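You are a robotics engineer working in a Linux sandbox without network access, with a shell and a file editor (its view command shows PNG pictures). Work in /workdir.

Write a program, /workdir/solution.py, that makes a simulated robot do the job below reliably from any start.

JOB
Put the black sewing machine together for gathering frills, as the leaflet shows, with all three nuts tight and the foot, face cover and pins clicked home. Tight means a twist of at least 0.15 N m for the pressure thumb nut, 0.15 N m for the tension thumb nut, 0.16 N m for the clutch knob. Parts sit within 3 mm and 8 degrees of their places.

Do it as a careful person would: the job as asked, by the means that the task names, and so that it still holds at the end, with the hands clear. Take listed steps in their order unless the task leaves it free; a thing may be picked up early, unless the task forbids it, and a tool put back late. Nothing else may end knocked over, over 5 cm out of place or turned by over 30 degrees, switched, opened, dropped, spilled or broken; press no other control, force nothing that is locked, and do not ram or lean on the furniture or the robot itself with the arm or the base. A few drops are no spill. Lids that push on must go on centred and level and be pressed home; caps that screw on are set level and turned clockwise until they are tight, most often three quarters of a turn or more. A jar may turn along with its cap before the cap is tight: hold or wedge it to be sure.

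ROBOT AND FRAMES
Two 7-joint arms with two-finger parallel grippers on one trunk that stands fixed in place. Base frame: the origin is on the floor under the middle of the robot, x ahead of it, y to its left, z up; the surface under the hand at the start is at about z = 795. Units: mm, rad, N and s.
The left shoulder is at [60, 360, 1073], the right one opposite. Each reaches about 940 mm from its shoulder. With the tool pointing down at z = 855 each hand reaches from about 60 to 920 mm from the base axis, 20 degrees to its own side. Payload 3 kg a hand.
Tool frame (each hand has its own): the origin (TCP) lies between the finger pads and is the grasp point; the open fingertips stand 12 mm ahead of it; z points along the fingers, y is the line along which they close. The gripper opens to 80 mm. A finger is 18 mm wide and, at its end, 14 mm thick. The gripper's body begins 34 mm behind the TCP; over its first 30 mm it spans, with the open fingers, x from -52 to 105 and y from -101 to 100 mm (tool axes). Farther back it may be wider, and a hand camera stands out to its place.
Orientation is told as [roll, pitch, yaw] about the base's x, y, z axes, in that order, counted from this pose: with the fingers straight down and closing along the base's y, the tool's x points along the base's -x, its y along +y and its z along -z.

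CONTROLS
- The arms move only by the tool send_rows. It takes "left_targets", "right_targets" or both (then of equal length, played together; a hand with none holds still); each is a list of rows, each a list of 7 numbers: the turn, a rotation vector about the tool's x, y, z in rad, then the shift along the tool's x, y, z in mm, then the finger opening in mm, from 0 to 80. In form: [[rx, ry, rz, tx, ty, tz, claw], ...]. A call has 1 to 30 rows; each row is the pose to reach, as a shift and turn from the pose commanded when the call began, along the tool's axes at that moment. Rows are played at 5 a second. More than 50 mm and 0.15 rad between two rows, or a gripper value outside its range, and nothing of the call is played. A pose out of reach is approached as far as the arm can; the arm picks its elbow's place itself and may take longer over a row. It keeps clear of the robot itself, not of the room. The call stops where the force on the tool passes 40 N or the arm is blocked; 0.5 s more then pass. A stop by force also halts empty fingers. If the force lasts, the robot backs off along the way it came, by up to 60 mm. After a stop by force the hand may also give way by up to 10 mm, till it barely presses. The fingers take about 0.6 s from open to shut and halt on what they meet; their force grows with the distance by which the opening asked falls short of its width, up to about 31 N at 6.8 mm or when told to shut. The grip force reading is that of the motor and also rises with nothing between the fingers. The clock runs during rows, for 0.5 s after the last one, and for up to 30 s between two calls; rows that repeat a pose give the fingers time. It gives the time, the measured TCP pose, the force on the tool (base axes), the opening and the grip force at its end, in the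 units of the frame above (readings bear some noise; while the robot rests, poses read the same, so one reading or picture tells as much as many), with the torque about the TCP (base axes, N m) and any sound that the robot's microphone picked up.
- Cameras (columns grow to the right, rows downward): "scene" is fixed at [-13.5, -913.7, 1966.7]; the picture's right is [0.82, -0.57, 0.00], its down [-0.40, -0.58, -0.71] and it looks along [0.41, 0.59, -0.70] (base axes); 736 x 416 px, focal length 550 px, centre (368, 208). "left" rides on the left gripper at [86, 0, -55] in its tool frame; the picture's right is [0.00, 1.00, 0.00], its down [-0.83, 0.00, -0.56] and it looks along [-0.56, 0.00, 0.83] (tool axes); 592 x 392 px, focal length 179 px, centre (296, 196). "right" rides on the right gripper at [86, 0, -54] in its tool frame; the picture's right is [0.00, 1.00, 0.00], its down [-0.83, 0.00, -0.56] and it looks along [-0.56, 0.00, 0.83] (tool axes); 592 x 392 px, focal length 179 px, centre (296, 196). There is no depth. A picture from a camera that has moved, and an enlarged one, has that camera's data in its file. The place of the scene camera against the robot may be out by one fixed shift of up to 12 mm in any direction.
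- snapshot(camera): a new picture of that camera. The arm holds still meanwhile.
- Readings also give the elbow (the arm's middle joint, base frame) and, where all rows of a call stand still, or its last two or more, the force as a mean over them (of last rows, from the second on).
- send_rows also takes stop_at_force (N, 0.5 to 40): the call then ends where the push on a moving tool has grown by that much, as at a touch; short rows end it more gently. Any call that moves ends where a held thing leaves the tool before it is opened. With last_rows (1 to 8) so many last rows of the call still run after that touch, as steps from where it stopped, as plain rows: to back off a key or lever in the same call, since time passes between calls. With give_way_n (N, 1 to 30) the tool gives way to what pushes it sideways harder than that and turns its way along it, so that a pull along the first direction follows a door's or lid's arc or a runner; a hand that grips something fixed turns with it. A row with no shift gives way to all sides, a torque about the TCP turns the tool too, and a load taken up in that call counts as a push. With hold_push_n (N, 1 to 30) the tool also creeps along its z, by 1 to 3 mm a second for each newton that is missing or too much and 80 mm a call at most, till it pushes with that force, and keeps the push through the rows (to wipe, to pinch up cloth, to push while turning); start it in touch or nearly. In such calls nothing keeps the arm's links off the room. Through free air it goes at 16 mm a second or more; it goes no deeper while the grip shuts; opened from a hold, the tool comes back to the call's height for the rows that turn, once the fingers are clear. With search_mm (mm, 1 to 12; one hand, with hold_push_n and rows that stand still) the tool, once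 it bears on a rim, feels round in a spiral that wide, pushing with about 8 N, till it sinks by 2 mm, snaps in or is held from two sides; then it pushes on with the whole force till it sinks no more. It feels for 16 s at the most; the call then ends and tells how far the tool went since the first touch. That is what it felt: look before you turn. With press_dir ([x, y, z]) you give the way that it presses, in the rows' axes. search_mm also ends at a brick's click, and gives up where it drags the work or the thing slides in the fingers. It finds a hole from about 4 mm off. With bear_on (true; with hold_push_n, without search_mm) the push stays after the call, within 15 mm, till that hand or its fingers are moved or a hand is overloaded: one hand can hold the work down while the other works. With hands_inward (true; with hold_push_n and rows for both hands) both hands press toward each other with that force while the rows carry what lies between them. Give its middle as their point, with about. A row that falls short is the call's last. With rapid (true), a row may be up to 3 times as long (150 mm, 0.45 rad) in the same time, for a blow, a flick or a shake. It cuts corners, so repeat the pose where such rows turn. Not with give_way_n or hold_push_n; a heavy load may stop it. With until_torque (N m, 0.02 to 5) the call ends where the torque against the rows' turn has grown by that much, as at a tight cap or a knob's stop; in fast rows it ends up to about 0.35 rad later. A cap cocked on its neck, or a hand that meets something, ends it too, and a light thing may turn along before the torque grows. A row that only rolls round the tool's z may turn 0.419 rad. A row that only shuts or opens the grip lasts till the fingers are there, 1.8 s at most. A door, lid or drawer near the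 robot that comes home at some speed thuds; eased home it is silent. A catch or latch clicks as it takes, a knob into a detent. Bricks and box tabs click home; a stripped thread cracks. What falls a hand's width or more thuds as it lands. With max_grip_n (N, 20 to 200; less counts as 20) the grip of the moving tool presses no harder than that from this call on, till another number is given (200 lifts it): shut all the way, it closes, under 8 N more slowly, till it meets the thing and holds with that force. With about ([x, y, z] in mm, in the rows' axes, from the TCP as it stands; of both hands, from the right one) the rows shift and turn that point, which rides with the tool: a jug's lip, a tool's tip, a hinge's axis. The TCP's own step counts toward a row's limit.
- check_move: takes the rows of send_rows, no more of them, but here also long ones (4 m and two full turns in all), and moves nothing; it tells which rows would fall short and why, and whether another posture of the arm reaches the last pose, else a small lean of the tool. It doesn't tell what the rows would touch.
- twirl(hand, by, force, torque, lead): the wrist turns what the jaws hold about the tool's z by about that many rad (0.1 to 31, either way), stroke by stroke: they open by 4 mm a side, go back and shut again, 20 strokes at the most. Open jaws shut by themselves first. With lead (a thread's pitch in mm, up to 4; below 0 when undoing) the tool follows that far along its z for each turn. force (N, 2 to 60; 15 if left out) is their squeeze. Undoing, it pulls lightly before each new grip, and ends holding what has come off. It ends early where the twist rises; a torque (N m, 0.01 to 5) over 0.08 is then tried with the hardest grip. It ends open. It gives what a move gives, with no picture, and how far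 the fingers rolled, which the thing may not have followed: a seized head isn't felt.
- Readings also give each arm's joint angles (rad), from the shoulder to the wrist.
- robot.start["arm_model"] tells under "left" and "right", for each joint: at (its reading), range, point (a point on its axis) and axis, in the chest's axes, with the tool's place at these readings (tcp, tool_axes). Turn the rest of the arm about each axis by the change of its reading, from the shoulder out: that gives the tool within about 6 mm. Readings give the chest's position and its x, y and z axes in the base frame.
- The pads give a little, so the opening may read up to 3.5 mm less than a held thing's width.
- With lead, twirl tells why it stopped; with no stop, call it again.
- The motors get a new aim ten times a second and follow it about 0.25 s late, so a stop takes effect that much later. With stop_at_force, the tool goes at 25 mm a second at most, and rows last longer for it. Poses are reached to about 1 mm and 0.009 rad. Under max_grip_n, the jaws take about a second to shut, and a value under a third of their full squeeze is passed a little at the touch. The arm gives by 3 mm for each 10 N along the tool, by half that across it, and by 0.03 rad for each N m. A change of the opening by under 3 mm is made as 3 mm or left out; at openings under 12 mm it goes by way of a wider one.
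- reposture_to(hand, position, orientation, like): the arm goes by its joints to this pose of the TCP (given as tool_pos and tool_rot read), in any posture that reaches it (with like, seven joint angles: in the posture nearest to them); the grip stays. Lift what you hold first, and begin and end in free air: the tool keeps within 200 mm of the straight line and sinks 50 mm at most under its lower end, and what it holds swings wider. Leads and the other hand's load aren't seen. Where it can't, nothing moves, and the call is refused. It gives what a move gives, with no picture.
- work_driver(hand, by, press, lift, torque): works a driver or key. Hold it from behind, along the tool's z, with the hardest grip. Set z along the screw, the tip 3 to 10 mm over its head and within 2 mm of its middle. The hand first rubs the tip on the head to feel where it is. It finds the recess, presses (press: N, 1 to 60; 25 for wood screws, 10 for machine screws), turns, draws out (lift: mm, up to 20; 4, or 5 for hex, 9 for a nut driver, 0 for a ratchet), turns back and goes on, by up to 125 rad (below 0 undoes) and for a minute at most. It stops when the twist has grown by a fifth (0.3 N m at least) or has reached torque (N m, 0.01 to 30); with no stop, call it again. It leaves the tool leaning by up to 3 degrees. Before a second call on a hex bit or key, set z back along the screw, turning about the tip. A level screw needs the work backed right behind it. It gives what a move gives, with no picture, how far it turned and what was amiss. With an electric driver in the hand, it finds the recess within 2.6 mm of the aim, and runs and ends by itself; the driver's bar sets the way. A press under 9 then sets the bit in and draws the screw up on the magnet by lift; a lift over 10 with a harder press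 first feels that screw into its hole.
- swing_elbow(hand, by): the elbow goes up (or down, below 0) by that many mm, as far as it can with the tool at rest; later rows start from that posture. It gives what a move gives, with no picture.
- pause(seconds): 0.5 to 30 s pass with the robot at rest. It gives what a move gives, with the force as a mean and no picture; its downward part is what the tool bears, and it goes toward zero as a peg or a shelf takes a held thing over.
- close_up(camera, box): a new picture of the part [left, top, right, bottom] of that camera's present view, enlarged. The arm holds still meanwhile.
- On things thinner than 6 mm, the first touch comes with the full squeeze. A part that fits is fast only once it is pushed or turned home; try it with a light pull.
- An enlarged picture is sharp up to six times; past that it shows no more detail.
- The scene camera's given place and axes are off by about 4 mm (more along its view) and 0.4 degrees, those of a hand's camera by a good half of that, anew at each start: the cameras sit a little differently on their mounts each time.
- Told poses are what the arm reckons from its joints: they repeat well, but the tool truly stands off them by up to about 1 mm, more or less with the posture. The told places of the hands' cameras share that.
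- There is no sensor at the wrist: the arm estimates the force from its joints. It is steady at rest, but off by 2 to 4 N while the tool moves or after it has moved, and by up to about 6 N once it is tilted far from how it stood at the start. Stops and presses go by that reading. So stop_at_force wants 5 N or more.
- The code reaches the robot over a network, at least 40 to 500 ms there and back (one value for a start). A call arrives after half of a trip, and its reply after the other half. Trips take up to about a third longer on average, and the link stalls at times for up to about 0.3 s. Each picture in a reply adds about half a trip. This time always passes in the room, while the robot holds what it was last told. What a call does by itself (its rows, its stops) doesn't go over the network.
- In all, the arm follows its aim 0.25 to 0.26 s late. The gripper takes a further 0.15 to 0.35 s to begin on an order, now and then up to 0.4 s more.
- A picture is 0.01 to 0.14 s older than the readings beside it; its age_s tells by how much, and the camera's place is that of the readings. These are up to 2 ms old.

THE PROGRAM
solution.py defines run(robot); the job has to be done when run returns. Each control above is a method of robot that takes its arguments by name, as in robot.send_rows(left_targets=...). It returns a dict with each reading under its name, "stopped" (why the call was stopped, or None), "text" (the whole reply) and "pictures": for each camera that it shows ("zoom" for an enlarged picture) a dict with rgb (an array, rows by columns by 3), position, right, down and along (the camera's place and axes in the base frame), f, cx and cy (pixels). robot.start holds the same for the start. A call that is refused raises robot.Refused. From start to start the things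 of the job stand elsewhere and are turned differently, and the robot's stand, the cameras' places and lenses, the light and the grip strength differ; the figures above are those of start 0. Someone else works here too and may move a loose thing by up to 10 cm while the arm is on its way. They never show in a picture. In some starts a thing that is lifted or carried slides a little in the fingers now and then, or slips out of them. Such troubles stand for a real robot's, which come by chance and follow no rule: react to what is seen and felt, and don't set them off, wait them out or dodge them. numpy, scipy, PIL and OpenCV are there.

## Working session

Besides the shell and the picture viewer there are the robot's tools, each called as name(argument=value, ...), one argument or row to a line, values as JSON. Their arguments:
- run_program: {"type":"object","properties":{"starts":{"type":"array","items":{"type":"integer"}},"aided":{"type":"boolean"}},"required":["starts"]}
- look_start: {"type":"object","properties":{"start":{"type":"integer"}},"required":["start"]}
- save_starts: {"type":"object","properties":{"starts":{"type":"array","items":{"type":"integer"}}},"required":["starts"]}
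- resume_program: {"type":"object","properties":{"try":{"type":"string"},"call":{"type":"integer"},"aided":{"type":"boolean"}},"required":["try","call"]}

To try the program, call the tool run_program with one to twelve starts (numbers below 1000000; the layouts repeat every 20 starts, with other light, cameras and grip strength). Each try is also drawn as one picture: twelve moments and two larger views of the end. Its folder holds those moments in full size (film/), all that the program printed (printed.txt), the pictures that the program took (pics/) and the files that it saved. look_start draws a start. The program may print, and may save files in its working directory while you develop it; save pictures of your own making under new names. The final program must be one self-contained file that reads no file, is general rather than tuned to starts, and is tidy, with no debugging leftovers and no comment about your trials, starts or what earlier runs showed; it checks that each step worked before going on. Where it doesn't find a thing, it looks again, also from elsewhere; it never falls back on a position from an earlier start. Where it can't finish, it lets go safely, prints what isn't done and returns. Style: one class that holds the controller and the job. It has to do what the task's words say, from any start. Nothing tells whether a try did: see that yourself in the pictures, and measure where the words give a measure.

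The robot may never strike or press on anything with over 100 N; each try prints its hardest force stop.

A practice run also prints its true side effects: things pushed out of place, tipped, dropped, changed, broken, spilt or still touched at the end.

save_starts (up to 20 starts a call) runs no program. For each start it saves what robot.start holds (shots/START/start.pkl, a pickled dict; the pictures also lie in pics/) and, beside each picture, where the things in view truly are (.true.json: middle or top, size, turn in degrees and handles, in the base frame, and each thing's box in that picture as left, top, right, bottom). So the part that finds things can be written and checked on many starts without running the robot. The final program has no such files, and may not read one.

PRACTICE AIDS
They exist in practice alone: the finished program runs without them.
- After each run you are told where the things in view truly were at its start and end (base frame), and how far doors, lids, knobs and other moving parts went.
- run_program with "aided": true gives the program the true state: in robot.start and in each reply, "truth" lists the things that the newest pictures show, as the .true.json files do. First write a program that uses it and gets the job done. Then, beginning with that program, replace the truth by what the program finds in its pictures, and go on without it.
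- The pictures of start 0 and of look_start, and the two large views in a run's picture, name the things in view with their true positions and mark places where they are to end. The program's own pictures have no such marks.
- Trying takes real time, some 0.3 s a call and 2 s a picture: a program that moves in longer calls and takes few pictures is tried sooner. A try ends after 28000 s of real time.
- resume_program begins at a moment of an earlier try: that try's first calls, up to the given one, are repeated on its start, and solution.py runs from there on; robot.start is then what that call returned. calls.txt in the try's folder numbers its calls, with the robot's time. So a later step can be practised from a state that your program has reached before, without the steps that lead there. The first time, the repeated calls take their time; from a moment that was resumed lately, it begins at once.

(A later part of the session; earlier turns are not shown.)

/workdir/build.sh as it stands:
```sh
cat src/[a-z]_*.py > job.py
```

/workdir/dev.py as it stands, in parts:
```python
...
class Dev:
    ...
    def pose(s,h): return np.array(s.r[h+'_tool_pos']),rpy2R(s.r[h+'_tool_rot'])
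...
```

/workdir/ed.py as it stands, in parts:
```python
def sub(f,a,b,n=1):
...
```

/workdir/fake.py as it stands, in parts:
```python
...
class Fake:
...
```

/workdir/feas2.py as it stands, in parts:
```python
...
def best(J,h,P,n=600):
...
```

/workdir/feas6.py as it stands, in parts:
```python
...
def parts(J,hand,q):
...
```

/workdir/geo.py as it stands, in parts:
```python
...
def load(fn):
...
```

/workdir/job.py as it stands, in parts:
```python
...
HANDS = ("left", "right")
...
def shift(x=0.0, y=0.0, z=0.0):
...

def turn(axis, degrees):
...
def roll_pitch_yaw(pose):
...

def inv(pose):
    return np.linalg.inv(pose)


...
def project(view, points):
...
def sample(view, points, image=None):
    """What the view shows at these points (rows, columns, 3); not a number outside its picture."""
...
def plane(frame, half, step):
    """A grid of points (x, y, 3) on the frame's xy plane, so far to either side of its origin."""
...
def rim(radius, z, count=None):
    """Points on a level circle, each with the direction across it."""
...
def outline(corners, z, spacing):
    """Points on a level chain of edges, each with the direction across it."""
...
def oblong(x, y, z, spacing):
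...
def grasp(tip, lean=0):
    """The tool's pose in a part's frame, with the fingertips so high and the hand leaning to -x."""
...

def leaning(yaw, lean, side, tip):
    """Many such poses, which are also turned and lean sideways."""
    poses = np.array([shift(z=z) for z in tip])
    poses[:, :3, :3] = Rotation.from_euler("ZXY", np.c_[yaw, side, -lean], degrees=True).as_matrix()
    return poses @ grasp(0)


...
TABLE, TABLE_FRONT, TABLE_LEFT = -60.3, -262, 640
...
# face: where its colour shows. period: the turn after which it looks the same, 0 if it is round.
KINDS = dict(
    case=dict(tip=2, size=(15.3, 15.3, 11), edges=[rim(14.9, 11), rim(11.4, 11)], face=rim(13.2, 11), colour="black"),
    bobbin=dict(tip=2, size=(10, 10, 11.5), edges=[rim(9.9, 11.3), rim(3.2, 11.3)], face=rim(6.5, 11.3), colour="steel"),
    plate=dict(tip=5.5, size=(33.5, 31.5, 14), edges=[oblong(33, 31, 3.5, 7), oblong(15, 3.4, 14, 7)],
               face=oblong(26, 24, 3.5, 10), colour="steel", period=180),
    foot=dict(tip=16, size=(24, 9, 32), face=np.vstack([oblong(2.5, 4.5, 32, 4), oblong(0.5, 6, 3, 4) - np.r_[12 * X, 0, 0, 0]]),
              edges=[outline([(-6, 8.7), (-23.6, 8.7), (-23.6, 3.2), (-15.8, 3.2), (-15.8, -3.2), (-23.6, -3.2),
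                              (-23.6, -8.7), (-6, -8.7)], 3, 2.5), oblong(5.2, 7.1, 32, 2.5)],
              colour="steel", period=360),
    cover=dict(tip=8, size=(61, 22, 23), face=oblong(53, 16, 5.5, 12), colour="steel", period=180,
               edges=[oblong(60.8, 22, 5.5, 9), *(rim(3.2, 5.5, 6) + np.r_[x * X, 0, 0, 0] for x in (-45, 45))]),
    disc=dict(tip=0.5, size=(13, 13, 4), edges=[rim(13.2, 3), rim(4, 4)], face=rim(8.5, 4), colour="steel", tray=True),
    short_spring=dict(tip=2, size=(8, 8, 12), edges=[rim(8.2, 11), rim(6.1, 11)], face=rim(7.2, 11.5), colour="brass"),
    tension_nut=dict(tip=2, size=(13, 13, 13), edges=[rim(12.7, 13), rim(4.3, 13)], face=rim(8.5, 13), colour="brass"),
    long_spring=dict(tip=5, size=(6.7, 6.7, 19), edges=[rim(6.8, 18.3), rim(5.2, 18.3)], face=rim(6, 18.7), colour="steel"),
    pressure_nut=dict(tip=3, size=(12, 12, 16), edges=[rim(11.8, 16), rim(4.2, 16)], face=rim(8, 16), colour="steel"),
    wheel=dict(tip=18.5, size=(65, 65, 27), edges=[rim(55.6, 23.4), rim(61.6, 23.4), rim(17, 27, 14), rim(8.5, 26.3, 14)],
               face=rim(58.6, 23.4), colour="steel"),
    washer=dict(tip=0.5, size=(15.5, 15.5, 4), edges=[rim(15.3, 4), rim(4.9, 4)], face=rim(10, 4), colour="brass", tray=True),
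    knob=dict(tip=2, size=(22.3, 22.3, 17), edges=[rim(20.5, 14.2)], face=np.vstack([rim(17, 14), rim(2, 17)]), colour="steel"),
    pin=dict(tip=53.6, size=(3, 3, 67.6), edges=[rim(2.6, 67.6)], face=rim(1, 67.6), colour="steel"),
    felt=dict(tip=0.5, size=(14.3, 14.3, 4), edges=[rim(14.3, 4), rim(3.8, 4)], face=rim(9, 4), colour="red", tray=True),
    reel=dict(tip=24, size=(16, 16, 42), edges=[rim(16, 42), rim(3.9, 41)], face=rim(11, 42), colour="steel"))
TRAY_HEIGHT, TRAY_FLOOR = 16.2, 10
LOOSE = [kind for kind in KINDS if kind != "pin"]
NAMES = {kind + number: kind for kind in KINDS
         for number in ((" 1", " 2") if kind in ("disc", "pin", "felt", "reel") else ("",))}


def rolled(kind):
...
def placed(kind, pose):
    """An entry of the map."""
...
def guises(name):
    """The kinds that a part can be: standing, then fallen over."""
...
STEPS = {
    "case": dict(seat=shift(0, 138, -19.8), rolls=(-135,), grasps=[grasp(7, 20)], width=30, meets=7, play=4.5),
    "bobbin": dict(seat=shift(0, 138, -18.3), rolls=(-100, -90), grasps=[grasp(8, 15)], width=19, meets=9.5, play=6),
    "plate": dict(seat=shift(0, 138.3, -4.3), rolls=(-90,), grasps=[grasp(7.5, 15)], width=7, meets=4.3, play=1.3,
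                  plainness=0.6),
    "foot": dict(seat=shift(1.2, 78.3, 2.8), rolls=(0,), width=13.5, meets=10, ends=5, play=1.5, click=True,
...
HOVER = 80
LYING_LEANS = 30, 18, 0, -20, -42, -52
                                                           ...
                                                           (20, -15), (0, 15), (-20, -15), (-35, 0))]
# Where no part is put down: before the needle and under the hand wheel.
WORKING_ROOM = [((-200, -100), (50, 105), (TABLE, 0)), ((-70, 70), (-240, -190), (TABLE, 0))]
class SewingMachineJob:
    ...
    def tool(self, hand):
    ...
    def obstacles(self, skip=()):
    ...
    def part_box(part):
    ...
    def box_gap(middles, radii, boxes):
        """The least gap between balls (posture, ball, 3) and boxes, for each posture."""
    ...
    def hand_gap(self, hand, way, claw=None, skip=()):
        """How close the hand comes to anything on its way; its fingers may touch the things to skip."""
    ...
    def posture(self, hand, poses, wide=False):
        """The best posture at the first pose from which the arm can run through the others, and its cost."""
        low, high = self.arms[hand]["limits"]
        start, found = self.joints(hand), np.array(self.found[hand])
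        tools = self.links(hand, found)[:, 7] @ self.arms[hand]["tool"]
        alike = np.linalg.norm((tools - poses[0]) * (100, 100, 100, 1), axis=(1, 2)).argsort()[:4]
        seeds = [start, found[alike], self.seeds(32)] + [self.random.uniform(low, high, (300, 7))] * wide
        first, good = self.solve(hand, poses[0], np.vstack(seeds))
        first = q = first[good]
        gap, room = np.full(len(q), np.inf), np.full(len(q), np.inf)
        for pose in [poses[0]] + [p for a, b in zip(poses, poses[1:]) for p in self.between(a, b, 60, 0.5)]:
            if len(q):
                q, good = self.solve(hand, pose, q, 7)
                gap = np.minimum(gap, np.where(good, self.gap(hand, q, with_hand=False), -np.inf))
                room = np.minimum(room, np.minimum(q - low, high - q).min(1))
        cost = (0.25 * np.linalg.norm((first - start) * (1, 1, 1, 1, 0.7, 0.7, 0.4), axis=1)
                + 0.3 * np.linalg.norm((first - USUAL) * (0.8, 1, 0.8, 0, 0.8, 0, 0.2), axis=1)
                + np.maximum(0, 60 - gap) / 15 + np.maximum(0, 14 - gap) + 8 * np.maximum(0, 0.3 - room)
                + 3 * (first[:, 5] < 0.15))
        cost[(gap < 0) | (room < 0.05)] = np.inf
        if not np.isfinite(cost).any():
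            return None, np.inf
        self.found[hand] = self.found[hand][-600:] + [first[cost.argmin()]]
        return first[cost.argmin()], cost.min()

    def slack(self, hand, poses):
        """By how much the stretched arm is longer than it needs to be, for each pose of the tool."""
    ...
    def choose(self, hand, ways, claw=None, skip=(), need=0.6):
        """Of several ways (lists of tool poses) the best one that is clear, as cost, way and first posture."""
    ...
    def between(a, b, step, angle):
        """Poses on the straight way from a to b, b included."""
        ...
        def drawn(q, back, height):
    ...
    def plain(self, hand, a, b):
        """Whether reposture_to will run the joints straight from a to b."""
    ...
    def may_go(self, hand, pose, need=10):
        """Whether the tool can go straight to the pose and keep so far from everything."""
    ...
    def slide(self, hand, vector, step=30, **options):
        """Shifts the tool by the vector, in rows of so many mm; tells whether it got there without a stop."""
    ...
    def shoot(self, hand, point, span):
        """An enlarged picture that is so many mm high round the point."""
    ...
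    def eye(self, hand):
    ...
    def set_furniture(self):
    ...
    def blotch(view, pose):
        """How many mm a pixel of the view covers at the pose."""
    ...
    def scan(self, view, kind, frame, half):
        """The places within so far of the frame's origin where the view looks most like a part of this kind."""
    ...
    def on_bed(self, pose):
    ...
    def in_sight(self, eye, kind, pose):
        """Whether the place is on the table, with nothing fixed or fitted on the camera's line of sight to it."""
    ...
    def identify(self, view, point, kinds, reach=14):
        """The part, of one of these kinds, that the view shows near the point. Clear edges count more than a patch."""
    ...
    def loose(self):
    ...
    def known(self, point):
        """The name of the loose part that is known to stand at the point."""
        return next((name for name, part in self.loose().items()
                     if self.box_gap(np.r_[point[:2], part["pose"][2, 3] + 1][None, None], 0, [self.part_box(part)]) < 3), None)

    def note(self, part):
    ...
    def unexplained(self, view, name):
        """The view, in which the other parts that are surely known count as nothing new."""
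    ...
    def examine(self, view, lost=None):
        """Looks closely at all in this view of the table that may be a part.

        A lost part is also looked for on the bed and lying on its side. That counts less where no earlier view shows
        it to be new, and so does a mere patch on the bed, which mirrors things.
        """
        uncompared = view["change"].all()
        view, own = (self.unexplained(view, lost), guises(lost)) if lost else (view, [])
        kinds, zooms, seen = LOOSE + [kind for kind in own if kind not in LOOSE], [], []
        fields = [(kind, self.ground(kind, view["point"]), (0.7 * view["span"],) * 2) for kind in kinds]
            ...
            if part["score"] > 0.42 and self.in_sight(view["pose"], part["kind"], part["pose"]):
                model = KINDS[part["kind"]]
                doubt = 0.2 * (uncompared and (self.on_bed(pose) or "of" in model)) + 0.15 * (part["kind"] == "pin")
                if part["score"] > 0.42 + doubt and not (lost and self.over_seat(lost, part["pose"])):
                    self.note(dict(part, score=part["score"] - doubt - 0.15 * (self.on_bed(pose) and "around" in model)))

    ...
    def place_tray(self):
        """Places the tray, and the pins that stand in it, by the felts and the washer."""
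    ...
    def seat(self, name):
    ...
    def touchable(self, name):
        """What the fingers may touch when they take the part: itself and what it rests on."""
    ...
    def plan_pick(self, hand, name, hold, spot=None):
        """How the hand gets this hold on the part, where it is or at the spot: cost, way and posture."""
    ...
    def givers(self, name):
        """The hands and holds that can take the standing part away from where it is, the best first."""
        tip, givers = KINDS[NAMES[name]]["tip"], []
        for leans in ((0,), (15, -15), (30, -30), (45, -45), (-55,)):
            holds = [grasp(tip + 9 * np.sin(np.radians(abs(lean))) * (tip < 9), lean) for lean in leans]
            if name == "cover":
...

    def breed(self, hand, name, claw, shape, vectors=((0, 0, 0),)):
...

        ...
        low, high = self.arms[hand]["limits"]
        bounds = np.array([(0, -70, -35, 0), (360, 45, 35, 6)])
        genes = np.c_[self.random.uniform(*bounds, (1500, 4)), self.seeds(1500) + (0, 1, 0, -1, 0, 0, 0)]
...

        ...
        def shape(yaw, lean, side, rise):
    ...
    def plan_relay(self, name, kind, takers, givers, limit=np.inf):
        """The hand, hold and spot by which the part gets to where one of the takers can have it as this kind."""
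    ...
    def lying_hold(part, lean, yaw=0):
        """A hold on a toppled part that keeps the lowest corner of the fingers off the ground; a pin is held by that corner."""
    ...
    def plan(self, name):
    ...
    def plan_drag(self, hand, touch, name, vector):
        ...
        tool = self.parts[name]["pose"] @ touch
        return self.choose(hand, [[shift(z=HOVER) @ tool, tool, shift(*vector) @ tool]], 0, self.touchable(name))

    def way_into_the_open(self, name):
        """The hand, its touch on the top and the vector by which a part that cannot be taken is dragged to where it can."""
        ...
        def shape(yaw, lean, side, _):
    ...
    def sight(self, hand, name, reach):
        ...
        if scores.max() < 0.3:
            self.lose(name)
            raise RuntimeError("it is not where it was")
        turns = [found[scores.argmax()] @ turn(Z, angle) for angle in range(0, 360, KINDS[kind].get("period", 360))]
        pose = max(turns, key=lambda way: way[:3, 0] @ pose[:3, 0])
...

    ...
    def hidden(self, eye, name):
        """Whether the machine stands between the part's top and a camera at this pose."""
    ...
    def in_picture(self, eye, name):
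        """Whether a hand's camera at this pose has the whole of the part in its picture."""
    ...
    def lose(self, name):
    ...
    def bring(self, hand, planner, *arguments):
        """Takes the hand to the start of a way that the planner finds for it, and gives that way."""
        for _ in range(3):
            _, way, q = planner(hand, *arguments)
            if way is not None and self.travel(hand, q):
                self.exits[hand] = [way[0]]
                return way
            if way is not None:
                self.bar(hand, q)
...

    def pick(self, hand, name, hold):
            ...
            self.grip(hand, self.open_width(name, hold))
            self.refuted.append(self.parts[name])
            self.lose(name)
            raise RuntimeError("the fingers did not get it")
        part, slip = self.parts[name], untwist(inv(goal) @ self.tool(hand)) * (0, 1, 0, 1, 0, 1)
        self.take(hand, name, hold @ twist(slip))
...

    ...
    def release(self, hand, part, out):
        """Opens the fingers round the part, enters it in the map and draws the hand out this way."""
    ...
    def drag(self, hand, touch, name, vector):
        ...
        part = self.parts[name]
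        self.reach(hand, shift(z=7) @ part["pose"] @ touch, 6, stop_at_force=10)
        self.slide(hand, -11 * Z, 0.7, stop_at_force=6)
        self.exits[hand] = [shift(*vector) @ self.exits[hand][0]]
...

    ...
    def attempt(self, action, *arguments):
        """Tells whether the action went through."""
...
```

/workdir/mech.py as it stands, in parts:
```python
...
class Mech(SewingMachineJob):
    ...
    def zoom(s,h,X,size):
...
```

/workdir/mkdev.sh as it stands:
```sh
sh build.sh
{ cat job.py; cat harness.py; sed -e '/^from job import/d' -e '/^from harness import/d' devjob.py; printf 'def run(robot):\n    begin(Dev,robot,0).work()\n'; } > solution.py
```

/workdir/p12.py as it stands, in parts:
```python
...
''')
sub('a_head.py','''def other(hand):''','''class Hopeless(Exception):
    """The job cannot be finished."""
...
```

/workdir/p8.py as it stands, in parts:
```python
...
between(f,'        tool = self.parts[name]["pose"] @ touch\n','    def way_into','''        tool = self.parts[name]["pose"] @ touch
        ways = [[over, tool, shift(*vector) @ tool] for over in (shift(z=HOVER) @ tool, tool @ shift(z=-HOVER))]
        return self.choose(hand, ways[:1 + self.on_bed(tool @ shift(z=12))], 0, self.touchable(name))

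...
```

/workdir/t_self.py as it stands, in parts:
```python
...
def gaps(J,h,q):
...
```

```bash
cd /workdir; python3 lg2.py 033_start272 366 390; python3 lg2.py 033_start270 103 109;  python3 lg2.py 033_start270 286 293
```

```text
366 707.0 send_ r 2 [-130.4, -330.3, 513.2] F [0.6, -0.1, -1.2] o 29.2 0.2  
367 708.7 repos l 0 [-96.8, 82.7, 151.0] F [0.7, -3.9, -0.1] o 34.4 0.0  
368 710.9 repos l 0 [-96.6, 72.7, 329.4] F [-0.1, -2.6, -1.2] o 34.4 0.0  
369 713.8 repos l 0 [-100.8, 387.7, 477.7] F [1.6, -3.5, -1.6] o 34.4 0.1  
370 715.2 repos l 0 [-132.0, 390.2, 513.7] F [1.4, -2.3, -1.2] o 34.4 0.0  
371 718.3 repos r 0 [16.7, -316.6, 31.9] F [1.0, 0.1, -1.2] o 29.2 0.0  
372 719.7 repos r 0 [22.5, -250.5, 35.3] F [1.4, -2.8, -1.3] o 29.2 0.1  
374 721.7 send_ r 2 [22.2, -249.5, -8.7] F [1.3, 0.8, -1.5] o 29.2 0.1  
376 725.2 send_ r 9 [22.9, -250.2, -41.1] F [-0.6, -1.6, 1.2] o 29.2 0.1 stopped in row 9 (right hand): changed by as much as was ask  stop_a=10
377 731.0 send_ r 10 [22.4, -250.3, 34.8] F [1.3, 0.1, -3.0] o 29.2 0.0   stop_a=25
378 732.3 send_ r 2 [22.5, -250.0, 34.8] F [1.2, 0.1, -2.8] o 29.2 0.0  
379 734.1 repos r 0 [21.2, -250.3, 35.8] F [0.0, -0.8, -0.2] o 29.2 0.0  
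381 736.0 send_ r 2 [21.4, -249.2, -8.4] F [-0.3, -0.6, -1.7] o 29.2 0.2  
383 739.2 send_ r 9 [21.5, -250.0, -41.5] F [0.5, -1.7, -1.3] o 29.2 0.1   stop_a=10
384 740.2 send_ r 1 [21.2, -250.1, -41.6] F [0.7, -0.4, -2.1] o 29.2 0.1  
385 742.1 send_ r 5 [21.2, -249.3, -44.5] F [-0.5, -0.5, -2.2] o 29.2 0.1   stop_a=6
386 743.8 send_ r 2 [21.1, -250.6, -44.1] F [0.3, -0.4, -1.6] o 15.8 39.8  
387 745.2 send_ r 3 [21.7, -250.4, -34.4] F [-0.1, -1.5, -0.2] o 15.8 39.8   stop_a=22
388 747.0 send_ r 5 [21.0, -250.2, 35.7] F [-0.4, 0.4, 0.0] o 15.8 39.7  
389 749.3 repos r 0 [26.7, -298.8, 48.1] F [-0.5, 0.9, -1.5] o 15.8 39.7  
390 750.9 repos r 0 [44.3, -349.5, 142.4] F [2.1, 0.4, -1.5] o 15.8 39.8  
103 210.5 send_ l 2 [3.2, 139.5, 10.3] F [0.2, -1.0, 1.7] o 29.2 31.4  
104 211.6 send_ l 1 [3.1, 139.7, 10.4] F [0.2, -0.9, 1.7] o 29.2 30.9  
105 214.8 send_ l 10 [2.0, 139.6, -2.5] F [0.3, -0.7, 0.6] o 29.2 31.4 stopped in row 10 (left hand): changed by as much as was ask  stop_a=9
106 216.1 send_ l 2 [1.1, 140.6, -2.0] F [2.3, 0.0, 0.4] o 33.0 0.0 stopped in row 1 (left hand): passed its limit at 40 N (the  
107 217.7 send_ l 1 [1.1, 140.4, -1.8] F [-0.3, -0.2, 0.6] o 33.0 0.1  
108 218.9 send_ l 2 [1.1, 140.4, -1.8] F [-0.5, -0.3, 0.9] o 33.0 0.0  
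109 220.4 send_ l 3 [1.1, 140.4, 10.5] F [-1.5, 0.5, -1.1] o 34.8 0.0  
286 555.1 send_ r 2 [-175.5, -235.5, -13.5] F [0.9, -0.3, 0.1] o 39.5 0.0  
288 558.4 send_ r 9 [-175.3, -235.0, -45.7] F [-0.1, 1.3, -0.1] o 39.5 0.1   stop_a=10
289 559.4 send_ r 1 [-175.8, -235.7, -46.2] F [0.4, 2.9, -1.5] o 39.5 0.1  
290 561.2 send_ r 8 [-175.4, -235.6, -47.7] F [1.8, -0.9, -0.9] o 39.5 0.2 stopped in row 5 (right hand): passed its limit at 40 N (the  stop_a=6
291 562.3 send_ r 1 [-175.6, -235.8, -46.7] F [2.0, -0.9, -1.0] o 39.5 0.1  
292 563.9 send_ r 2 [-175.6, -235.8, -46.8] F [2.0, -0.9, -1.0] o 25.5 31.4  
293 565.4 send_ r 3 [-175.4, -235.5, -36.7] F [-0.9, 0.0, -1.4] o 25.5 31.3   stop_a=22
```

```bash
cd /workdir; cat > p13.py <<'EOF'
from ed import *
sub('a_head.py','''def leaning(yaw, lean, side, tip):''','''def cornered(tip, height, lean):
    """Such a pose with the fingers' lower corners so high, and so placed that they bear on the middle of a flat part."""
    angle = np.radians(max(abs(lean), 1e-6))
    aside = max(0, 9 * np.cos(angle) + 3 - (height - tip - 0.5) / np.tan(angle))
    return shift(aside * np.sign(lean)) @ grasp(tip + 9 * np.sin(angle), lean)


def leaning(yaw, lean, side, tip):''')
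sub(f,'''        tip, givers = KINDS[NAMES[name]]["tip"], []
''','''        tip, height, givers = KINDS[NAMES[name]]["tip"], KINDS[NAMES[name]]["size"][2], []
''')
sub(f,'''[grasp(tip + 9 * np.sin(np.radians(abs(lean))) * (tip < 9), lean) for lean in leans]''','''[cornered(tip, height, lean) if tip < 9 else grasp(tip, lean) for lean in leans]''')
sub(f,'''(45, -45), (-55,)):''','''(45, -45), (56, -56)):''')
sub(h,'''        else:
            self.lose(name)
            raise RuntimeError("no arm''','''        else:
            self.refuted.append(self.parts[name])
            self.lose(name)
            raise RuntimeError("no arm''')
EOF
python3 p13.py; sh build.sh; awk 'length>120' job.py | wc -l; awk 'length>130' job.py | wc -l; awk 'length>140' job.py | wc -l; python3 -m pyflakes job.py 2>&1 | head; cat smoke.py; cat t_c6.py
```

```text
43
3
0
python3.13: No module named pyflakes
"""Whole job offline, with perception and contact stubbed."""
from fake import *
import sys,time
class S(SewingMachineJob):
    def find_machine(s): s.__dict__.update(pickle.load(open(f'runs/{s.run}/map.pkl','rb'))); s.set_furniture(); s.bias={h:np.zeros(7) for h in HANDS}; s.place_tray()
    def calibrate(s): pass
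    find_leaflet=survey=calibrate
    def sight(s,hand,name,reach): return dict(s.parts[name],eye=s.eye(hand)[:3,3]),None
    def shade(s,*a): return 0
    def seen_seated(s,*a): return True
    def click(s,*a): pass
    screw=click
    def pick(s,hand,name,hold): s.w=s.width(name,hold); print('pick',name,hand,flush=True); super().pick(hand,name,hold)
    def grip(s,hand,claw):
        r=super().grip(hand,claw); return s.w if claw==0 else r
    def attempt(s,action,*a):
        try: action(*a)
        except RuntimeError as e: print('!!',a,e); return False
        return True
run=sys.argv[1]; F=Fake(int(run.split('start')[1])); J=F.J=S(F); J.run=run; F.now['text']=''; F.start['text']=''; t=time.time(); J.work(); print(time.time()-t)
from fake import *
from devjob import views,rgb
import time
np.set_printoptions(precision=2,suppress=True,linewidth=200)
for run,k,name,kind,xyz,yaws in (('031_start256',16,'tension_nut','lying tension_nut',(-110,59,TABLE),(0,20,90)),('031_start231',11,'short_spring','lying short_spring',(-42,-76,0),(0,45,90,135)),('031_start231',11,'reel 1','lying reel',(-118,0,TABLE),(90,)),('031_start231',11,'long_spring','lying long_spring',(109,0,TABLE),(90,)),('031_start231',11,'long_spring','lying long_spring',(-109,0,TABLE),(90,))):
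  for yaw in yaws:
    F=Fake(k); J=F.J; J.__dict__.update(pickle.load(open(f'runs/{run}/map.pkl','rb'))); J.place_tray(); J.set_furniture()
    for n in list(STEPS)[:list(STEPS).index(name)]: J.parts[n]=placed(NAMES[n],J.seat(n)); J.done.append(n)
    J.parts[name]=p0=placed(kind,J.machine@shift(*xyz)@turn(Z,yaw))
    t=time.time(); r=J.plan(name); how='plain'
    if not r: r=J.plan_askew(name); how='askew'
    if r:
        d=untwist(inv(p0['pose'])@J.parts[name]['pose']); G=upright(p0)@r[1]
        print(kind,xyz,yaw,how,r[0],'lean',np.degrees(np.arccos(-G[2,2])).round(),'width',J.width(name,r[1]),'skew',np.degrees(d[2]).round(),'along',d[3].round(),r[2] and r[2]['kind'],round(time.time()-t),flush=True)
    else: print(kind,xyz,yaw,r,round(time.time()-t),flush=True)
```

```bash
cd /workdir; cat > t_e1.py <<'EOF'
from fake import *
import time,sys
np.set_printoptions(precision=2,suppress=True,linewidth=200)
run='033_start271'; k=11
for name,xyz in [('disc 2',(35.5,-69.4,0)),('disc 2',(21,-71,0)),('disc 2',(0,-20,0)),('disc 2',(60,-120,0))][int(sys.argv[1])::2]:
    F=Fake(k); J=F.J; J.__dict__.update(pickle.load(open(f'runs/{run}/map.pkl','rb'))); J.place_tray(); J.set_furniture()
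    for n in list(STEPS)[:list(STEPS).index(name)]: J.parts[n]=placed(NAMES[n],J.seat(n)); J.done.append(n)
    J.parts[name]=p0=placed(NAMES[name],J.machine@shift(*xyz))
    t=time.time(); r=J.plan(name)
    if r: print(xyz,r[0],'lean',np.degrees(np.arcsin(r[1][0,2])).round(),r[1][:3,3],r[2] and r[2]['kind'],round(time.time()-t),flush=True)
    else:
        w=J.way_into_the_open(name); print(xyz,r,w and (w[0],w[3]),round(time.time()-t),flush=True)
EOF
(timeout 200 python3 t_e1.py 0 & timeout 200 python3 t_e1.py 1; wait); awk 'length>120 {print FILENAME":"FNR": "$0}' src/*.py | cut -c1-175
```

```text
(21, -71, 0) False None 105
(60, -120, 0) left lean 45.0 [-2.12  0.   15.35] disc 4
(35.5, -69.4, 0) False None 115
src/a_head.py:165:     """Such a pose with the fingers' lower corners so high, and so placed that they bear on the middle of a flat part."""
src/b_kinds.py:7:     bobbin=dict(tip=2, size=(10, 10, 11.5), edges=[rim(9.9, 11.3), rim(3.2, 11.3)], face=rim(6.5, 11.3), colour="steel"),
src/b_kinds.py:10:     foot=dict(tip=16, size=(24, 9, 32), face=np.vstack([oblong(2.5, 4.5, 32, 4), oblong(0.5, 6, 3, 4) - np.r_[12 * X, 0, 0, 0]]),
src/b_kinds.py:19:     long_spring=dict(tip=5, size=(6.7, 6.7, 19), edges=[rim(6.8, 18.3), rim(5.2, 18.3)], face=rim(6, 18.7), colour="steel"),
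src/b_kinds.py:21:     wheel=dict(tip=18.5, size=(65, 65, 27), edges=[rim(55.6, 23.4), rim(61.6, 23.4), rim(17, 27, 14), rim(8.5, 26.3, 14)],
src/b_kinds.py:23:     washer=dict(tip=0.5, size=(15.5, 15.5, 4), edges=[rim(15.3, 4), rim(4.9, 4)], face=rim(10, 4), colour="brass", tray=True),
src/b_kinds.py:24:     knob=dict(tip=2, size=(22.3, 22.3, 17), edges=[rim(20.5, 14.2)], face=np.vstack([rim(17, 14), rim(2, 17)]), colour="steel"),
src/b_kinds.py:26:     felt=dict(tip=0.5, size=(14.3, 14.3, 4), edges=[rim(14.3, 4), rim(3.8, 4)], face=rim(9, 4), colour="red", tray=True),
src/b_kinds.py:54:     sole = outline([(-20, 7 * side), (-20, -19 * side)], 16.9, 2.5) if side else outline([(-20, -8.7), (-20, 8.7)], 26, 2.5)
src/b_kinds.py:55:     toes = outline([(-17, -7 * side), (-17, -19 * side)], 16.9, 2.5) if side else outline([(-17, -8.7), (-17, 8.7)], 12, 2.5)
src/b_steps.py:39: BED_SPOTS = [shift(-76, y, 0) @ turn(Z, yaw) for y, yaw in ((172, -10), (160, -25), (165, 10), (140, 0), (120, 0), (40, 0),
src/c_motion.py:232:         gaps = np.array([self.hand_gap(hand, way, claw, skip) if self.slack(hand, way).min() > 0 else -np.inf for way in ways])
src/c_motion.py:237:                 tight = max(0, 20 - gaps[k]) / 6 + 4 * sum(np.abs(miss / (0.4, 0.4, 0.4, 60, 60, 110)).max() < 1 for miss in misses)
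src/c_motion.py:290:         near = [drawn(q, back, 0) for back in (50, 120) for q in (goal, start, (start + goal) / 2)] * (hand in self.held)
src/c_motion.py:350:             share = next(k for k in min(1, longest / rest) * 0.85 ** np.arange(40) if self.plain(hand, a, a + (b - a) * k))
src/e_parts.py:29:             tint = np.nan_to_num(self.tint(seen, model["colour"]) * sample(view, points, view["change"])).astype(np.float32)
src/e_parts.py:43:         return [(best[peak], frame @ shift(*(np.array(peak) - (rows // 2, columns // 2)) * step) @ turn(Z, best_yaw[peak]))
src/e_parts.py:53:         hue = -np.diff(np.log(cv2.GaussianBlur(view["rgb"], (0, 0), max(0.5, 0.7 / self.blotch(view, pose))) + 10), axis=2)
src/e_parts.py:123:         return TABLE_FRONT < x and y > -690 and self.box_gap(ray[None], 0, self.obstacles([*self.loose(), "tray"]))[0] > 4
src/e_parts.py:141:                      if self.box_gap(np.r_[point[:2], part["pose"][2, 3] + 1][None, None], 0, [self.part_box(part)]) < 3), None)
src/e_parts.py:149:         failures = sum(false["kind"] == kind and np.linalg.norm(false["pose"][:3, 3] - place) < 10 for false in self.refuted)
src/e_parts.py:181:                  for score, pose in self.scan(view, kind, frame, half) if score > 0.3 and self.in_sight(view["pose"], kind, pose)]
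src/e_parts.py:187:             zoom = next((z for z in zooms if (np.abs(project(z, place) - z["rgb"].shape[1::-1] * np.array(0.5)) < 90).all()), None)
src/e_parts.py:197:                     self.note(dict(part, score=part["score"] - doubt - 0.15 * (self.on_bed(pose) and "around" in model)))
src/e_parts.py:226:                 cv2.circle(view["rgb"], np.clip(project(view, pose[:3, 3]), -999, 9999).astype(int), int(radius), (0, 0, 255), -1)
src/f_plan.py:22:         return [name, "room"] + ["tray"] * bool(pose[2, 3] > self.machine[2, 3] + TABLE + 5) + ["bed"] * bool(self.on_bed(pose))
src/f_plan.py:81:         Shape makes such poses, and their merit, of a yaw, two leans and a rise. They need room when shifted by each vector.
src/f_plan.py:93:                                 3 * self.box_gap(*self.hand_balls(hand, tools, claw), self.obstacles(self.touchable(name))),
src/f_plan.py:113:             return holds, np.minimum(6 * (height - tip - half * across) - 12, 25 - np.maximum(abs(side) / 3, abs(side) - 2))
src/f_plan.py:170:         return awkward and self.plan_relay(name, NAMES[name], takers, self.givers(name), cost) or cost < np.inf and direct
src/f_plan.py:174:         """A hold on a toppled part that keeps the lowest corner of the fingers off the ground; a pin is held by that corner."""
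src/f_plan.py:191:         holds = [(abs(lean) / 15 * pin, self.lying_hold(part, lean, yaw)) for yaw in (0, 90, 180, 270) for lean in LYING_LEANS]
src/f_plan.py:199:             plan = self.plan_relay(name, NAMES[name], standing, [giver for giver in givers if giver[2][2, 2] < -0.55], 30)
src/f_plan.py:212:                 spot = dict(part, pose=part["pose"] @ shift(along) @ turn(Z, skew), spare=50 * np.sin(np.radians(skew)) ** 2)
src/f_plan.py:230:         """The hand, its touch on the top and the vector by which a part that cannot be taken is dragged to where it can."""
src/f_plan.py:243:                 cost = min(self.plan_pick(hand, name, grasp(5, lean), spot)[0] for hand in HANDS for lean in (0, -20, -40))
src/g_hands.py:26:         look = next((look for look in looks if self.in_picture(look @ self.lens[hand], name) and self.may_go(hand, look)), None)
src/g_hands.py:36:         """Puts a part that seems to lie right in the map by a look from straight above: from aslant its shape misleads."""
src/g_hands.py:41:                 if self.face(hand, place, [offset for offset in offsets if not self.hidden(shift(*place + offset), name)]):
src/g_hands.py:280:             due = shift(z=max(0, STEPS[name]["ends"] - turned / (2 * np.pi))) @ turn(Z, np.degrees(roll_pitch_yaw(there)[2]))
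src/g_hands.py:313:         offsets = [shift(x, y, z) for x, y, _ in plane(np.eye(4), (1.5, 1.5), 0.5).reshape(-1, 3) for z in np.arange(-3.5, depth, 0.5)]
src/h_job.py:5:         """Looks for a part that is not in the map: among what is new, on its seat, a pin in its cup, then everywhere."""
src/h_job.py:97:         if hand in self.held and not any(self.attempt(self.advance, self.held[hand][0]) for _ in range(3) if hand in self.held):
```

```bash
cd /workdir; cat > t_e2.py <<'EOF'
from fake import *
import time,sys
np.set_printoptions(precision=2,suppress=True,linewidth=200)
run='033_start271'; k=11
name,xyz=[('disc 2',(35.5,-69.4,0)),('disc 2',(21,-71,0))][int(sys.argv[1])]
F=Fake(k); J=F.J; J.__dict__.update(pickle.load(open(f'runs/{run}/map.pkl','rb'))); J.place_tray(); J.set_furniture()
for n in list(STEPS)[:list(STEPS).index(name)]: J.parts[n]=placed(NAMES[n],J.seat(n)); J.done.append(n)
J.parts[name]=p0=placed(NAMES[name],J.machine@shift(*xyz))
for lean in (30,38,45,50,56,-45,-56):
    hold=cornered(0.5,4,lean); out=[]
    for a in range(0,360,15):
        t=p0['pose']@turn(Z,a)@hold
        g=J.hand_gap('left',[t@shift(z=-80),t],39.5,J.touchable(name))
        if g>-4: out.append((a,round(g,1),round(J.slack('left',t)),round(J.slack('right',t)),[round(J.posture(h,[t@shift(z=-80),t])[1],1) for h in HANDS]))
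    print(lean,out)
b0=J.breed
def breed(hand,name,claw,shape,vectors):
    t=time.time(); r=b0(hand,name,claw,shape,vectors); print('breed',hand,vectors[0],len(r),round(time.time()-t),flush=True); return r
J.breed=breed
t=time.time(); print(J.way_into_the_open(name),time.time()-t)
EOF
(timeout 200 python3 t_e2.py 0 > o1.txt & timeout 200 python3 t_e2.py 1 > o2.txt; wait); cat o1.txt o2.txt | sed 's/np.float64//g'
```

```text
30 []
38 [(210, (-2.9), 155, -102, [(3.8), inf])]
45 [(210, (-1.2), 133, -129, [(2.9), inf])]
50 [(210, (-0.5), 118, -147, [(2.2), inf])]
56 [(210, (0.3), 100, -169, [(1.3), inf])]
-45 []
-56 []
breed left [64.95 37.5   0.  ] 4 7
breed right [64.95 37.5   0.  ] 0 7
breed left [75.  0.  0.] 4 7
breed right [75.  0.  0.] 0 7
breed left [ 64.95 -37.5    0.  ] 4 7
breed right [ 64.95 -37.5    0.  ] 0 7
breed left [45.  0.  0.] 4 7
breed right [45.  0.  0.] 0 7
breed left [38.97 22.5   0.  ] 4 7
breed right [38.97 22.5   0.  ] 0 7
None 108.32503747940063
30 []
38 []
45 []
50 []
56 []
-45 []
-56 []
breed left [75.  0.  0.] 0 7
breed right [75.  0.  0.] 0 7
breed left [64.95 37.5   0.  ] 0 7
breed right [64.95 37.5   0.  ] 0 7
breed left [90.93 52.5   0.  ] 0 7
breed right [90.93 52.5   0.  ] 0 7
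breed left [105.   0.   0.] 0 7
breed right [105.   0.   0.] 0 7
breed left [116.91 -67.5    0.  ] 0 7
breed right [116.91 -67.5    0.  ] 0 7
None 99.64459657669067
```

```bash
cd /workdir; cat > p14.py <<'EOF'
from ed import *
sub(f,'''        return self.choose(hand, [[shift(z=HOVER) @ tool, tool, shift(*vector) @ tool]], 0, self.touchable(name))''',
'''        ways = [[over, tool, shift(*vector) @ tool] for over in (shift(z=HOVER) @ tool, tool @ shift(z=-HOVER))]
        return self.choose(hand, ways, 0, self.touchable(name))''')
sub(g,'''shift(z=7) @ part["pose"] @ touch, 6, stop_at_force=10)
        self.slide(hand, -11 * Z''','''shift(z=4) @ part["pose"] @ touch, 6, stop_at_force=10)
        self.slide(hand, -8 * Z''')
sub(f,'(360, 45, 35, 6)','(360, 56, 35, 6)')
# ---- long lines
A,K,S='a_head.py','b_kinds.py','b_steps.py'
sub(A,'Such a pose with the fingers\' lower corners so high, and so placed that they bear on the middle of a flat part.','Such a pose with the fingers\' lower corners so high, and placed to bear on the middle of a flat part.')
between(K,'KINDS = dict(','TRAY_HEIGHT,','''KINDS = dict(
    case=dict(tip=2, size=(15.3, 15.3, 11), colour="black", face=rim(13.2, 11), edges=[rim(14.9, 11), rim(11.4, 11)]),
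    bobbin=dict(tip=2, size=(10, 10, 11.5), colour="steel", face=rim(6.5, 11.3),
                edges=[rim(9.9, 11.3), rim(3.2, 11.3)]),
    plate=dict(tip=5.5, size=(33.5, 31.5, 14), colour="steel", period=180, face=oblong(26, 24, 3.5, 10),
               edges=[oblong(33, 31, 3.5, 7), oblong(15, 3.4, 14, 7)]),
    foot=dict(tip=16, size=(24, 9, 32), colour="steel", period=360,
              face=np.vstack([oblong(2.5, 4.5, 32, 4), oblong(0.5, 6, 3, 4) - np.r_[12 * X, 0, 0, 0]]),
              edges=[outline([(-6, 8.7), (-23.6, 8.7), (-23.6, 3.2), (-15.8, 3.2), (-15.8, -3.2), (-23.6, -3.2),
                              (-23.6, -8.7), (-6, -8.7)], 3, 2.5), oblong(5.2, 7.1, 32, 2.5)]),
    cover=dict(tip=8, size=(61, 22, 23), colour="steel", period=180, face=oblong(53, 16, 5.5, 12),
               edges=[oblong(60.8, 22, 5.5, 9), *(rim(3.2, 5.5, 6) + np.r_[x * X, 0, 0, 0] for x in (-45, 45))]),
    disc=dict(tip=0.5, size=(13, 13, 4), colour="steel", tray=True, face=rim(8.5, 4), edges=[rim(13.2, 3), rim(4, 4)]),
    short_spring=dict(tip=2, size=(8, 8, 12), colour="brass", face=rim(7.2, 11.5), edges=[rim(8.2, 11), rim(6.1, 11)]),
    tension_nut=dict(tip=2, size=(13, 13, 13), colour="brass", face=rim(8.5, 13), edges=[rim(12.7, 13), rim(4.3, 13)]),
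    long_spring=dict(tip=5, size=(6.7, 6.7, 19), colour="steel", face=rim(6, 18.7),
                     edges=[rim(6.8, 18.3), rim(5.2, 18.3)]),
    pressure_nut=dict(tip=3, size=(12, 12, 16), colour="steel", face=rim(8, 16), edges=[rim(11.8, 16), rim(4.2, 16)]),
    wheel=dict(tip=18.5, size=(65, 65, 27), colour="steel", face=rim(58.6, 23.4),
               edges=[rim(55.6, 23.4), rim(61.6, 23.4), rim(17, 27, 14), rim(8.5, 26.3, 14)]),
    washer=dict(tip=0.5, size=(15.5, 15.5, 4), colour="brass", tray=True, face=rim(10, 4),
                edges=[rim(15.3, 4), rim(4.9, 4)]),
    knob=dict(tip=2, size=(22.3, 22.3, 17), colour="steel", face=np.vstack([rim(17, 14), rim(2, 17)]),
              edges=[rim(20.5, 14.2)]),
    pin=dict(tip=53.6, size=(3, 3, 67.6), colour="steel", face=rim(1, 67.6), edges=[rim(2.6, 67.6)]),
    felt=dict(tip=0.5, size=(14.3, 14.3, 4), colour="red", tray=True, face=rim(9, 4),
              edges=[rim(14.3, 4), rim(3.8, 4)]),
    reel=dict(tip=24, size=(16, 16, 42), colour="steel", face=rim(11, 42), edges=[rim(16, 42), rim(3.9, 41)]))
''')
sub(K,'''    sole = outline([(-20, 7 * side), (-20, -19 * side)], 16.9, 2.5) if side else outline([(-20, -8.7), (-20, 8.7)], 26, 2.5)
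    toes = outline([(-17, -7 * side), (-17, -19 * side)], 16.9, 2.5) if side else outline([(-17, -8.7), (-17, 8.7)], 12, 2.5)
''','''    if side:
        sole, toes = (outline([(x, y * side), (x, -19 * side)], 16.9, 2.5) for x, y in ((-20, 7), (-17, -7)))
    else:
        sole, toes = (outline([(x, -8.7), (x, 8.7)], z, 2.5) for x, z in ((-20, 26), (-17, 12)))
''')
between(S,'BED_SPOTS = ','# Where no part','''BED_SPOTS = [shift(-76, y, 0) @ turn(Z, yaw) for y, yaw in
             ((172, -10), (160, -25), (165, 10), (140, 0), (120, 0), (40, 0), (20, -15), (0, 15), (-20, -15), (-35, 0))]
''')
sub(m,'''        gaps = np.array([self.hand_gap(hand, way, claw, skip) if self.slack(hand, way).min() > 0 else -np.inf for way in ways])
''','''        gaps = np.array([self.hand_gap(hand, way, claw, skip) if self.slack(hand, way).min() > 0 else -np.inf
                         for way in ways])
''')
sub(m,'''                tight = max(0, 20 - gaps[k]) / 6 + 4 * sum(np.abs(miss / (0.4, 0.4, 0.4, 60, 60, 110)).max() < 1 for miss in misses)
''','''                mishaps = sum(np.abs(miss / (0.4, 0.4, 0.4, 60, 60, 110)).max() < 1 for miss in misses)
                tight = max(0, 20 - gaps[k]) / 6 + 4 * mishaps
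''')
sub(m,'''        near = [drawn(q, back, 0) for back in (50, 120) for q in (goal, start, (start + goal) / 2)] * (hand in self.held)
        first = near + aims''','''        near = [drawn(q, back, 0) for back in (50, 120) for q in (goal, start, (start + goal) / 2)]
        first = near * (hand in self.held) + aims''')
sub(m,'''            share = next(k for k in min(1, longest / rest) * 0.85 ** np.arange(40) if self.plain(hand, a, a + (b - a) * k))
''','''            shares = min(1, longest / rest) * 0.85 ** np.arange(40)
            share = next(k for k in shares if self.plain(hand, a, a + (b - a) * k))
''')
sub(e,'''            tint = np.nan_to_num(self.tint(seen, model["colour"]) * sample(view, points, view["change"])).astype(np.float32)
''','''            tint = self.tint(seen, model["colour"]) * sample(view, points, view["change"])
            tint = np.nan_to_num(tint).astype(np.float32)
''')
sub(e,'''        return [(best[peak], frame @ shift(*(np.array(peak) - (rows // 2, columns // 2)) * step) @ turn(Z, best_yaw[peak]))
''','''        middle = np.array([rows // 2, columns // 2])
        return [(best[peak], frame @ shift(*(peak - middle) * step) @ turn(Z, best_yaw[peak]))
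''')
sub(e,'''        hue = -np.diff(np.log(cv2.GaussianBlur(view["rgb"], (0, 0), max(0.5, 0.7 / self.blotch(view, pose))) + 10), axis=2)
''','''        smooth = cv2.GaussianBlur(view["rgb"], (0, 0), max(0.5, 0.7 / self.blotch(view, pose)))
        hue = -np.diff(np.log(smooth + 10), axis=2)
''')
sub(e,'''        return TABLE_FRONT < x and y > -690 and self.box_gap(ray[None], 0, self.obstacles([*self.loose(), "tray"]))[0] > 4
''','''        on_table = TABLE_FRONT < x and y > -690
        return on_table and self.box_gap(ray[None], 0, self.obstacles([*self.loose(), "tray"]))[0] > 4
''')
sub(e,'''        return next((name for name, part in self.loose().items()
                     if self.box_gap(np.r_[point[:2], part["pose"][2, 3] + 1][None, None], 0, [self.part_box(part)]) < 3), None)
''','''        for name, part in self.loose().items():
            if self.box_gap(np.r_[point[:2], part["pose"][2, 3] + 1][None, None], 0, [self.part_box(part)]) < 3:
                return name
        return None
''')
sub(e,'''        failures = sum(false["kind"] == kind and np.linalg.norm(false["pose"][:3, 3] - place) < 10 for false in self.refuted)
''','''        failures = sum(np.linalg.norm(false["pose"][:3, 3] - place) < 10
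                       for false in self.refuted if false["kind"] == kind)
''')
sub(e,'''                 for score, pose in self.scan(view, kind, frame, half) if score > 0.3 and self.in_sight(view["pose"], kind, pose)]
''','''                 for score, pose in self.scan(view, kind, frame, half)
                 if score > 0.3 and self.in_sight(view["pose"], kind, pose)]
''')
sub(e,'''            zoom = next((z for z in zooms if (np.abs(project(z, place) - z["rgb"].shape[1::-1] * np.array(0.5)) < 90).all()), None)
''','''            zoom = next((zoom for zoom in zooms
                         if (np.abs(2 * project(zoom, place) - zoom["rgb"].shape[1::-1]) < 180).all()), None)
''')
sub(e,'''                model = KINDS[part["kind"]]
                doubt = 0.2 * (uncompared and (self.on_bed(pose) or "of" in model)) + 0.15 * (part["kind"] == "pin")
''','''                model, on_bed = KINDS[part["kind"]], self.on_bed(pose)
                doubt = 0.2 * (uncompared and (on_bed or "of" in model)) + 0.15 * (part["kind"] == "pin")
''')
sub(e,'0.15 * (self.on_bed(pose) and "around" in model)','0.15 * (on_bed and "around" in model)')
sub(e,'''                cv2.circle(view["rgb"], np.clip(project(view, pose[:3, 3]), -999, 9999).astype(int), int(radius), (0, 0, 255), -1)
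''','''                middle = np.clip(project(view, pose[:3, 3]), -999, 9999).astype(int)
                cv2.circle(view["rgb"], middle, int(radius), (0, 0, 255), -1)
''')
sub(f,'''        return [name, "room"] + ["tray"] * bool(pose[2, 3] > self.machine[2, 3] + TABLE + 5) + ["bed"] * bool(self.on_bed(pose))
''','''        raised = pose[2, 3] > self.machine[2, 3] + TABLE + 5
        return [name, "room"] + ["tray"] * bool(raised) + ["bed"] * bool(self.on_bed(pose))
''')
sub(f,'Shape makes such poses, and their merit, of a yaw, two leans and a rise. They need room when shifted by each vector.','Shape makes such poses, and their merit, of a yaw, two leans and a rise. They need room at each vector\'s end.')
sub(f,'''        low, high = self.arms[hand]["limits"]
        bounds = np''','''        low, high = self.arms[hand]["limits"]
        untouchable = self.obstacles(self.touchable(name))
        bounds = np''')
sub(f,'claw), self.obstacles(self.touchable(name))),','claw), untouchable),')
sub(f,'''            return holds, np.minimum(6 * (height - tip - half * across) - 12, 25 - np.maximum(abs(side) / 3, abs(side) - 2))
''','''            bite = height - tip - half * across
            return holds, np.minimum(6 * bite - 12, 25 - np.maximum(abs(side) / 3, abs(side) - 2))
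''')
sub(f,'''        return awkward and self.plan_relay(name, NAMES[name], takers, self.givers(name), cost) or cost < np.inf and direct
''','''        relay = awkward and self.plan_relay(name, NAMES[name], takers, self.givers(name), cost)
        return relay or cost < np.inf and direct
''')
sub(f,'A hold on a toppled part that keeps the lowest corner of the fingers off the ground; a pin is held by that corner.','A hold on a toppled part that keeps the fingers\' lower corners off the ground; a pin is held by these.')
sub(f,'''        holds = [(abs(lean) / 15 * pin, self.lying_hold(part, lean, yaw)) for yaw in (0, 90, 180, 270) for lean in LYING_LEANS]
''','''        holds = [(abs(lean) / 15 * pin, self.lying_hold(part, lean, yaw))
                 for yaw in (0, 90, 180, 270) for lean in LYING_LEANS]
''')
sub(f,'''            plan = self.plan_relay(name, NAMES[name], standing, [giver for giver in givers if giver[2][2, 2] < -0.55], 30)
''','''            righting = [(cost, hand, hold) for cost, hand, hold in givers if hold[2, 2] < -0.55]
            plan = self.plan_relay(name, NAMES[name], standing, righting, 30)
''')
sub(f,'''                spot = dict(part, pose=part["pose"] @ shift(along) @ turn(Z, skew), spare=50 * np.sin(np.radians(skew)) ** 2)
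''','''                spare = 50 * np.sin(np.radians(skew)) ** 2
                spot = dict(part, pose=part["pose"] @ shift(along) @ turn(Z, skew), spare=spare)
''')
sub(f,'The hand, its touch on the top and the vector by which a part that cannot be taken is dragged to where it can.','The hand, its touch on the top and the vector that drag a part to where it can be taken.')
sub(f,'''                cost = min(self.plan_pick(hand, name, grasp(5, lean), spot)[0] for hand in HANDS for lean in (0, -20, -40))
''','''                cost = min(self.plan_pick(hand, name, grasp(5, lean), spot)[0]
                           for hand in HANDS for lean in (0, -20, -40))
''')
sub(g,'''        look = next((look for look in looks if self.in_picture(look @ self.lens[hand], name) and self.may_go(hand, look)), None)
''','''        looks = [look for look in looks if self.in_picture(look @ self.lens[hand], name)]
        look = next((look for look in looks if self.may_go(hand, look)), None)
''')
sub(g,'Puts a part that seems to lie right in the map by a look from straight above: from aslant its shape misleads.','Checks a part that seems to lie by a look from straight above, since from aslant its shape misleads.')
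sub(g,'''                if self.face(hand, place, [offset for offset in offsets if not self.hidden(shift(*place + offset), name)]):
                    part = self.identify(self.unexplained(self.shoot(hand, place, 150), name), place, guises(name), 35)
''','''                offsets = [offset for offset in offsets if not self.hidden(shift(*place + offset), name)]
                if self.face(hand, place, offsets):
                    part = self.identify(self.unexplained(self.shoot(hand, place, 150), name), place, guises(name), 35)
''')
sub(g,'''            due = shift(z=max(0, STEPS[name]["ends"] - turned / (2 * np.pi))) @ turn(Z, np.degrees(roll_pitch_yaw(there)[2]))
''','''            due = shift(z=max(0, STEPS[name]["ends"] - turned / (2 * np.pi))) @ heading(there)
''')
sub(g,'turn(Z, np.degrees(roll_pitch_yaw(there)[2]))','heading(there)')
sub(A,'''def inv(pose):''','''def heading(pose):
    """The pose's turn about z alone."""
    return turn(Z, np.degrees(roll_pitch_yaw(pose)[2]))


def inv(pose):''')
sub(g,'''        offsets = [shift(x, y, z) for x, y, _ in plane(np.eye(4), (1.5, 1.5), 0.5).reshape(-1, 3) for z in np.arange(-3.5, depth, 0.5)]
''','''        aside = np.linspace(-1.5, 1.5, 7)
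        offsets = [shift(*offset) for offset in product(aside, aside, np.arange(-3.5, depth, 0.5))]
''')
sub(h,'Looks for a part that is not in the map: among what is new, on its seat, a pin in its cup, then everywhere.','Looks for a lost part: among what is new, on its seat, a pin in its cup, then everywhere.')
sub(h,'''        if hand in self.held and not any(self.attempt(self.advance, self.held[hand][0]) for _ in range(3) if hand in self.held):
            if hand in self.held:
                self.release(hand, None, -self.tool(hand)[:3, 2])
''','''        for _ in range(3):
            if hand in self.held:
                self.attempt(self.advance, self.held[hand][0])
        if hand in self.held:
            self.release(hand, None, -self.tool(hand)[:3, 2])
''')
EOF
python3 p14.py; sh build.sh; awk 'length>120 {print FILENAME":"FNR": "$0}' src/*.py | cut -c1-175
cat > t_e3.py <<'EOF'
import importlib.util,glob,numpy as np
src=''.join(open(f).read() for f in sorted(glob.glob('src_033/[a-z]_*.py'))); o={}; exec(src,o)
import job
def same(a,b):
    if isinstance(a,dict): return a.keys()==b.keys() and all(same(a[k],b[k]) for k in a)
    if isinstance(a,(list,tuple)): return len(a)==len(b) and all(same(x,y) for x,y in zip(a,b))
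    return np.allclose(a,b) if isinstance(a,np.ndarray) else a==b
print(same(o['KINDS'],job.KINDS),list(o['KINDS'])==list(job.KINDS),same(o['BED_SPOTS'],job.BED_SPOTS))
EOF
python3 t_e3.py; (timeout 200 python3 t_e2.py 0 > o1.txt & timeout 300 python3 smoke.py 033_start272 > o2.txt 2>&1; wait); tail -7 o1.txt; tail -5 o2.txt
```

```text
True True True
-45 []
-56 []
breed left [64.95 37.5   0.  ] 4 7
('left', array([[ 0.55,  0.49, -0.67,  0.84],
       [ 0.4 , -0.87, -0.31,  5.44],
       [-0.73, -0.09, -0.67, 18.48],
       [ 0.  ,  0.  ,  0.  ,  1.  ]]), 'disc 2', array([64.95, 37.5 ,  0.  ])) 45.592923641204834
pick felt 2 left
pick reel 1 left
pick reel 2 right
The machine is put together.
81.23169589042664
```

```bash
cd /workdir; sh mkdev.sh; cp -r src src_034; python3 -c "import solution"
```

```text
(no output)
```

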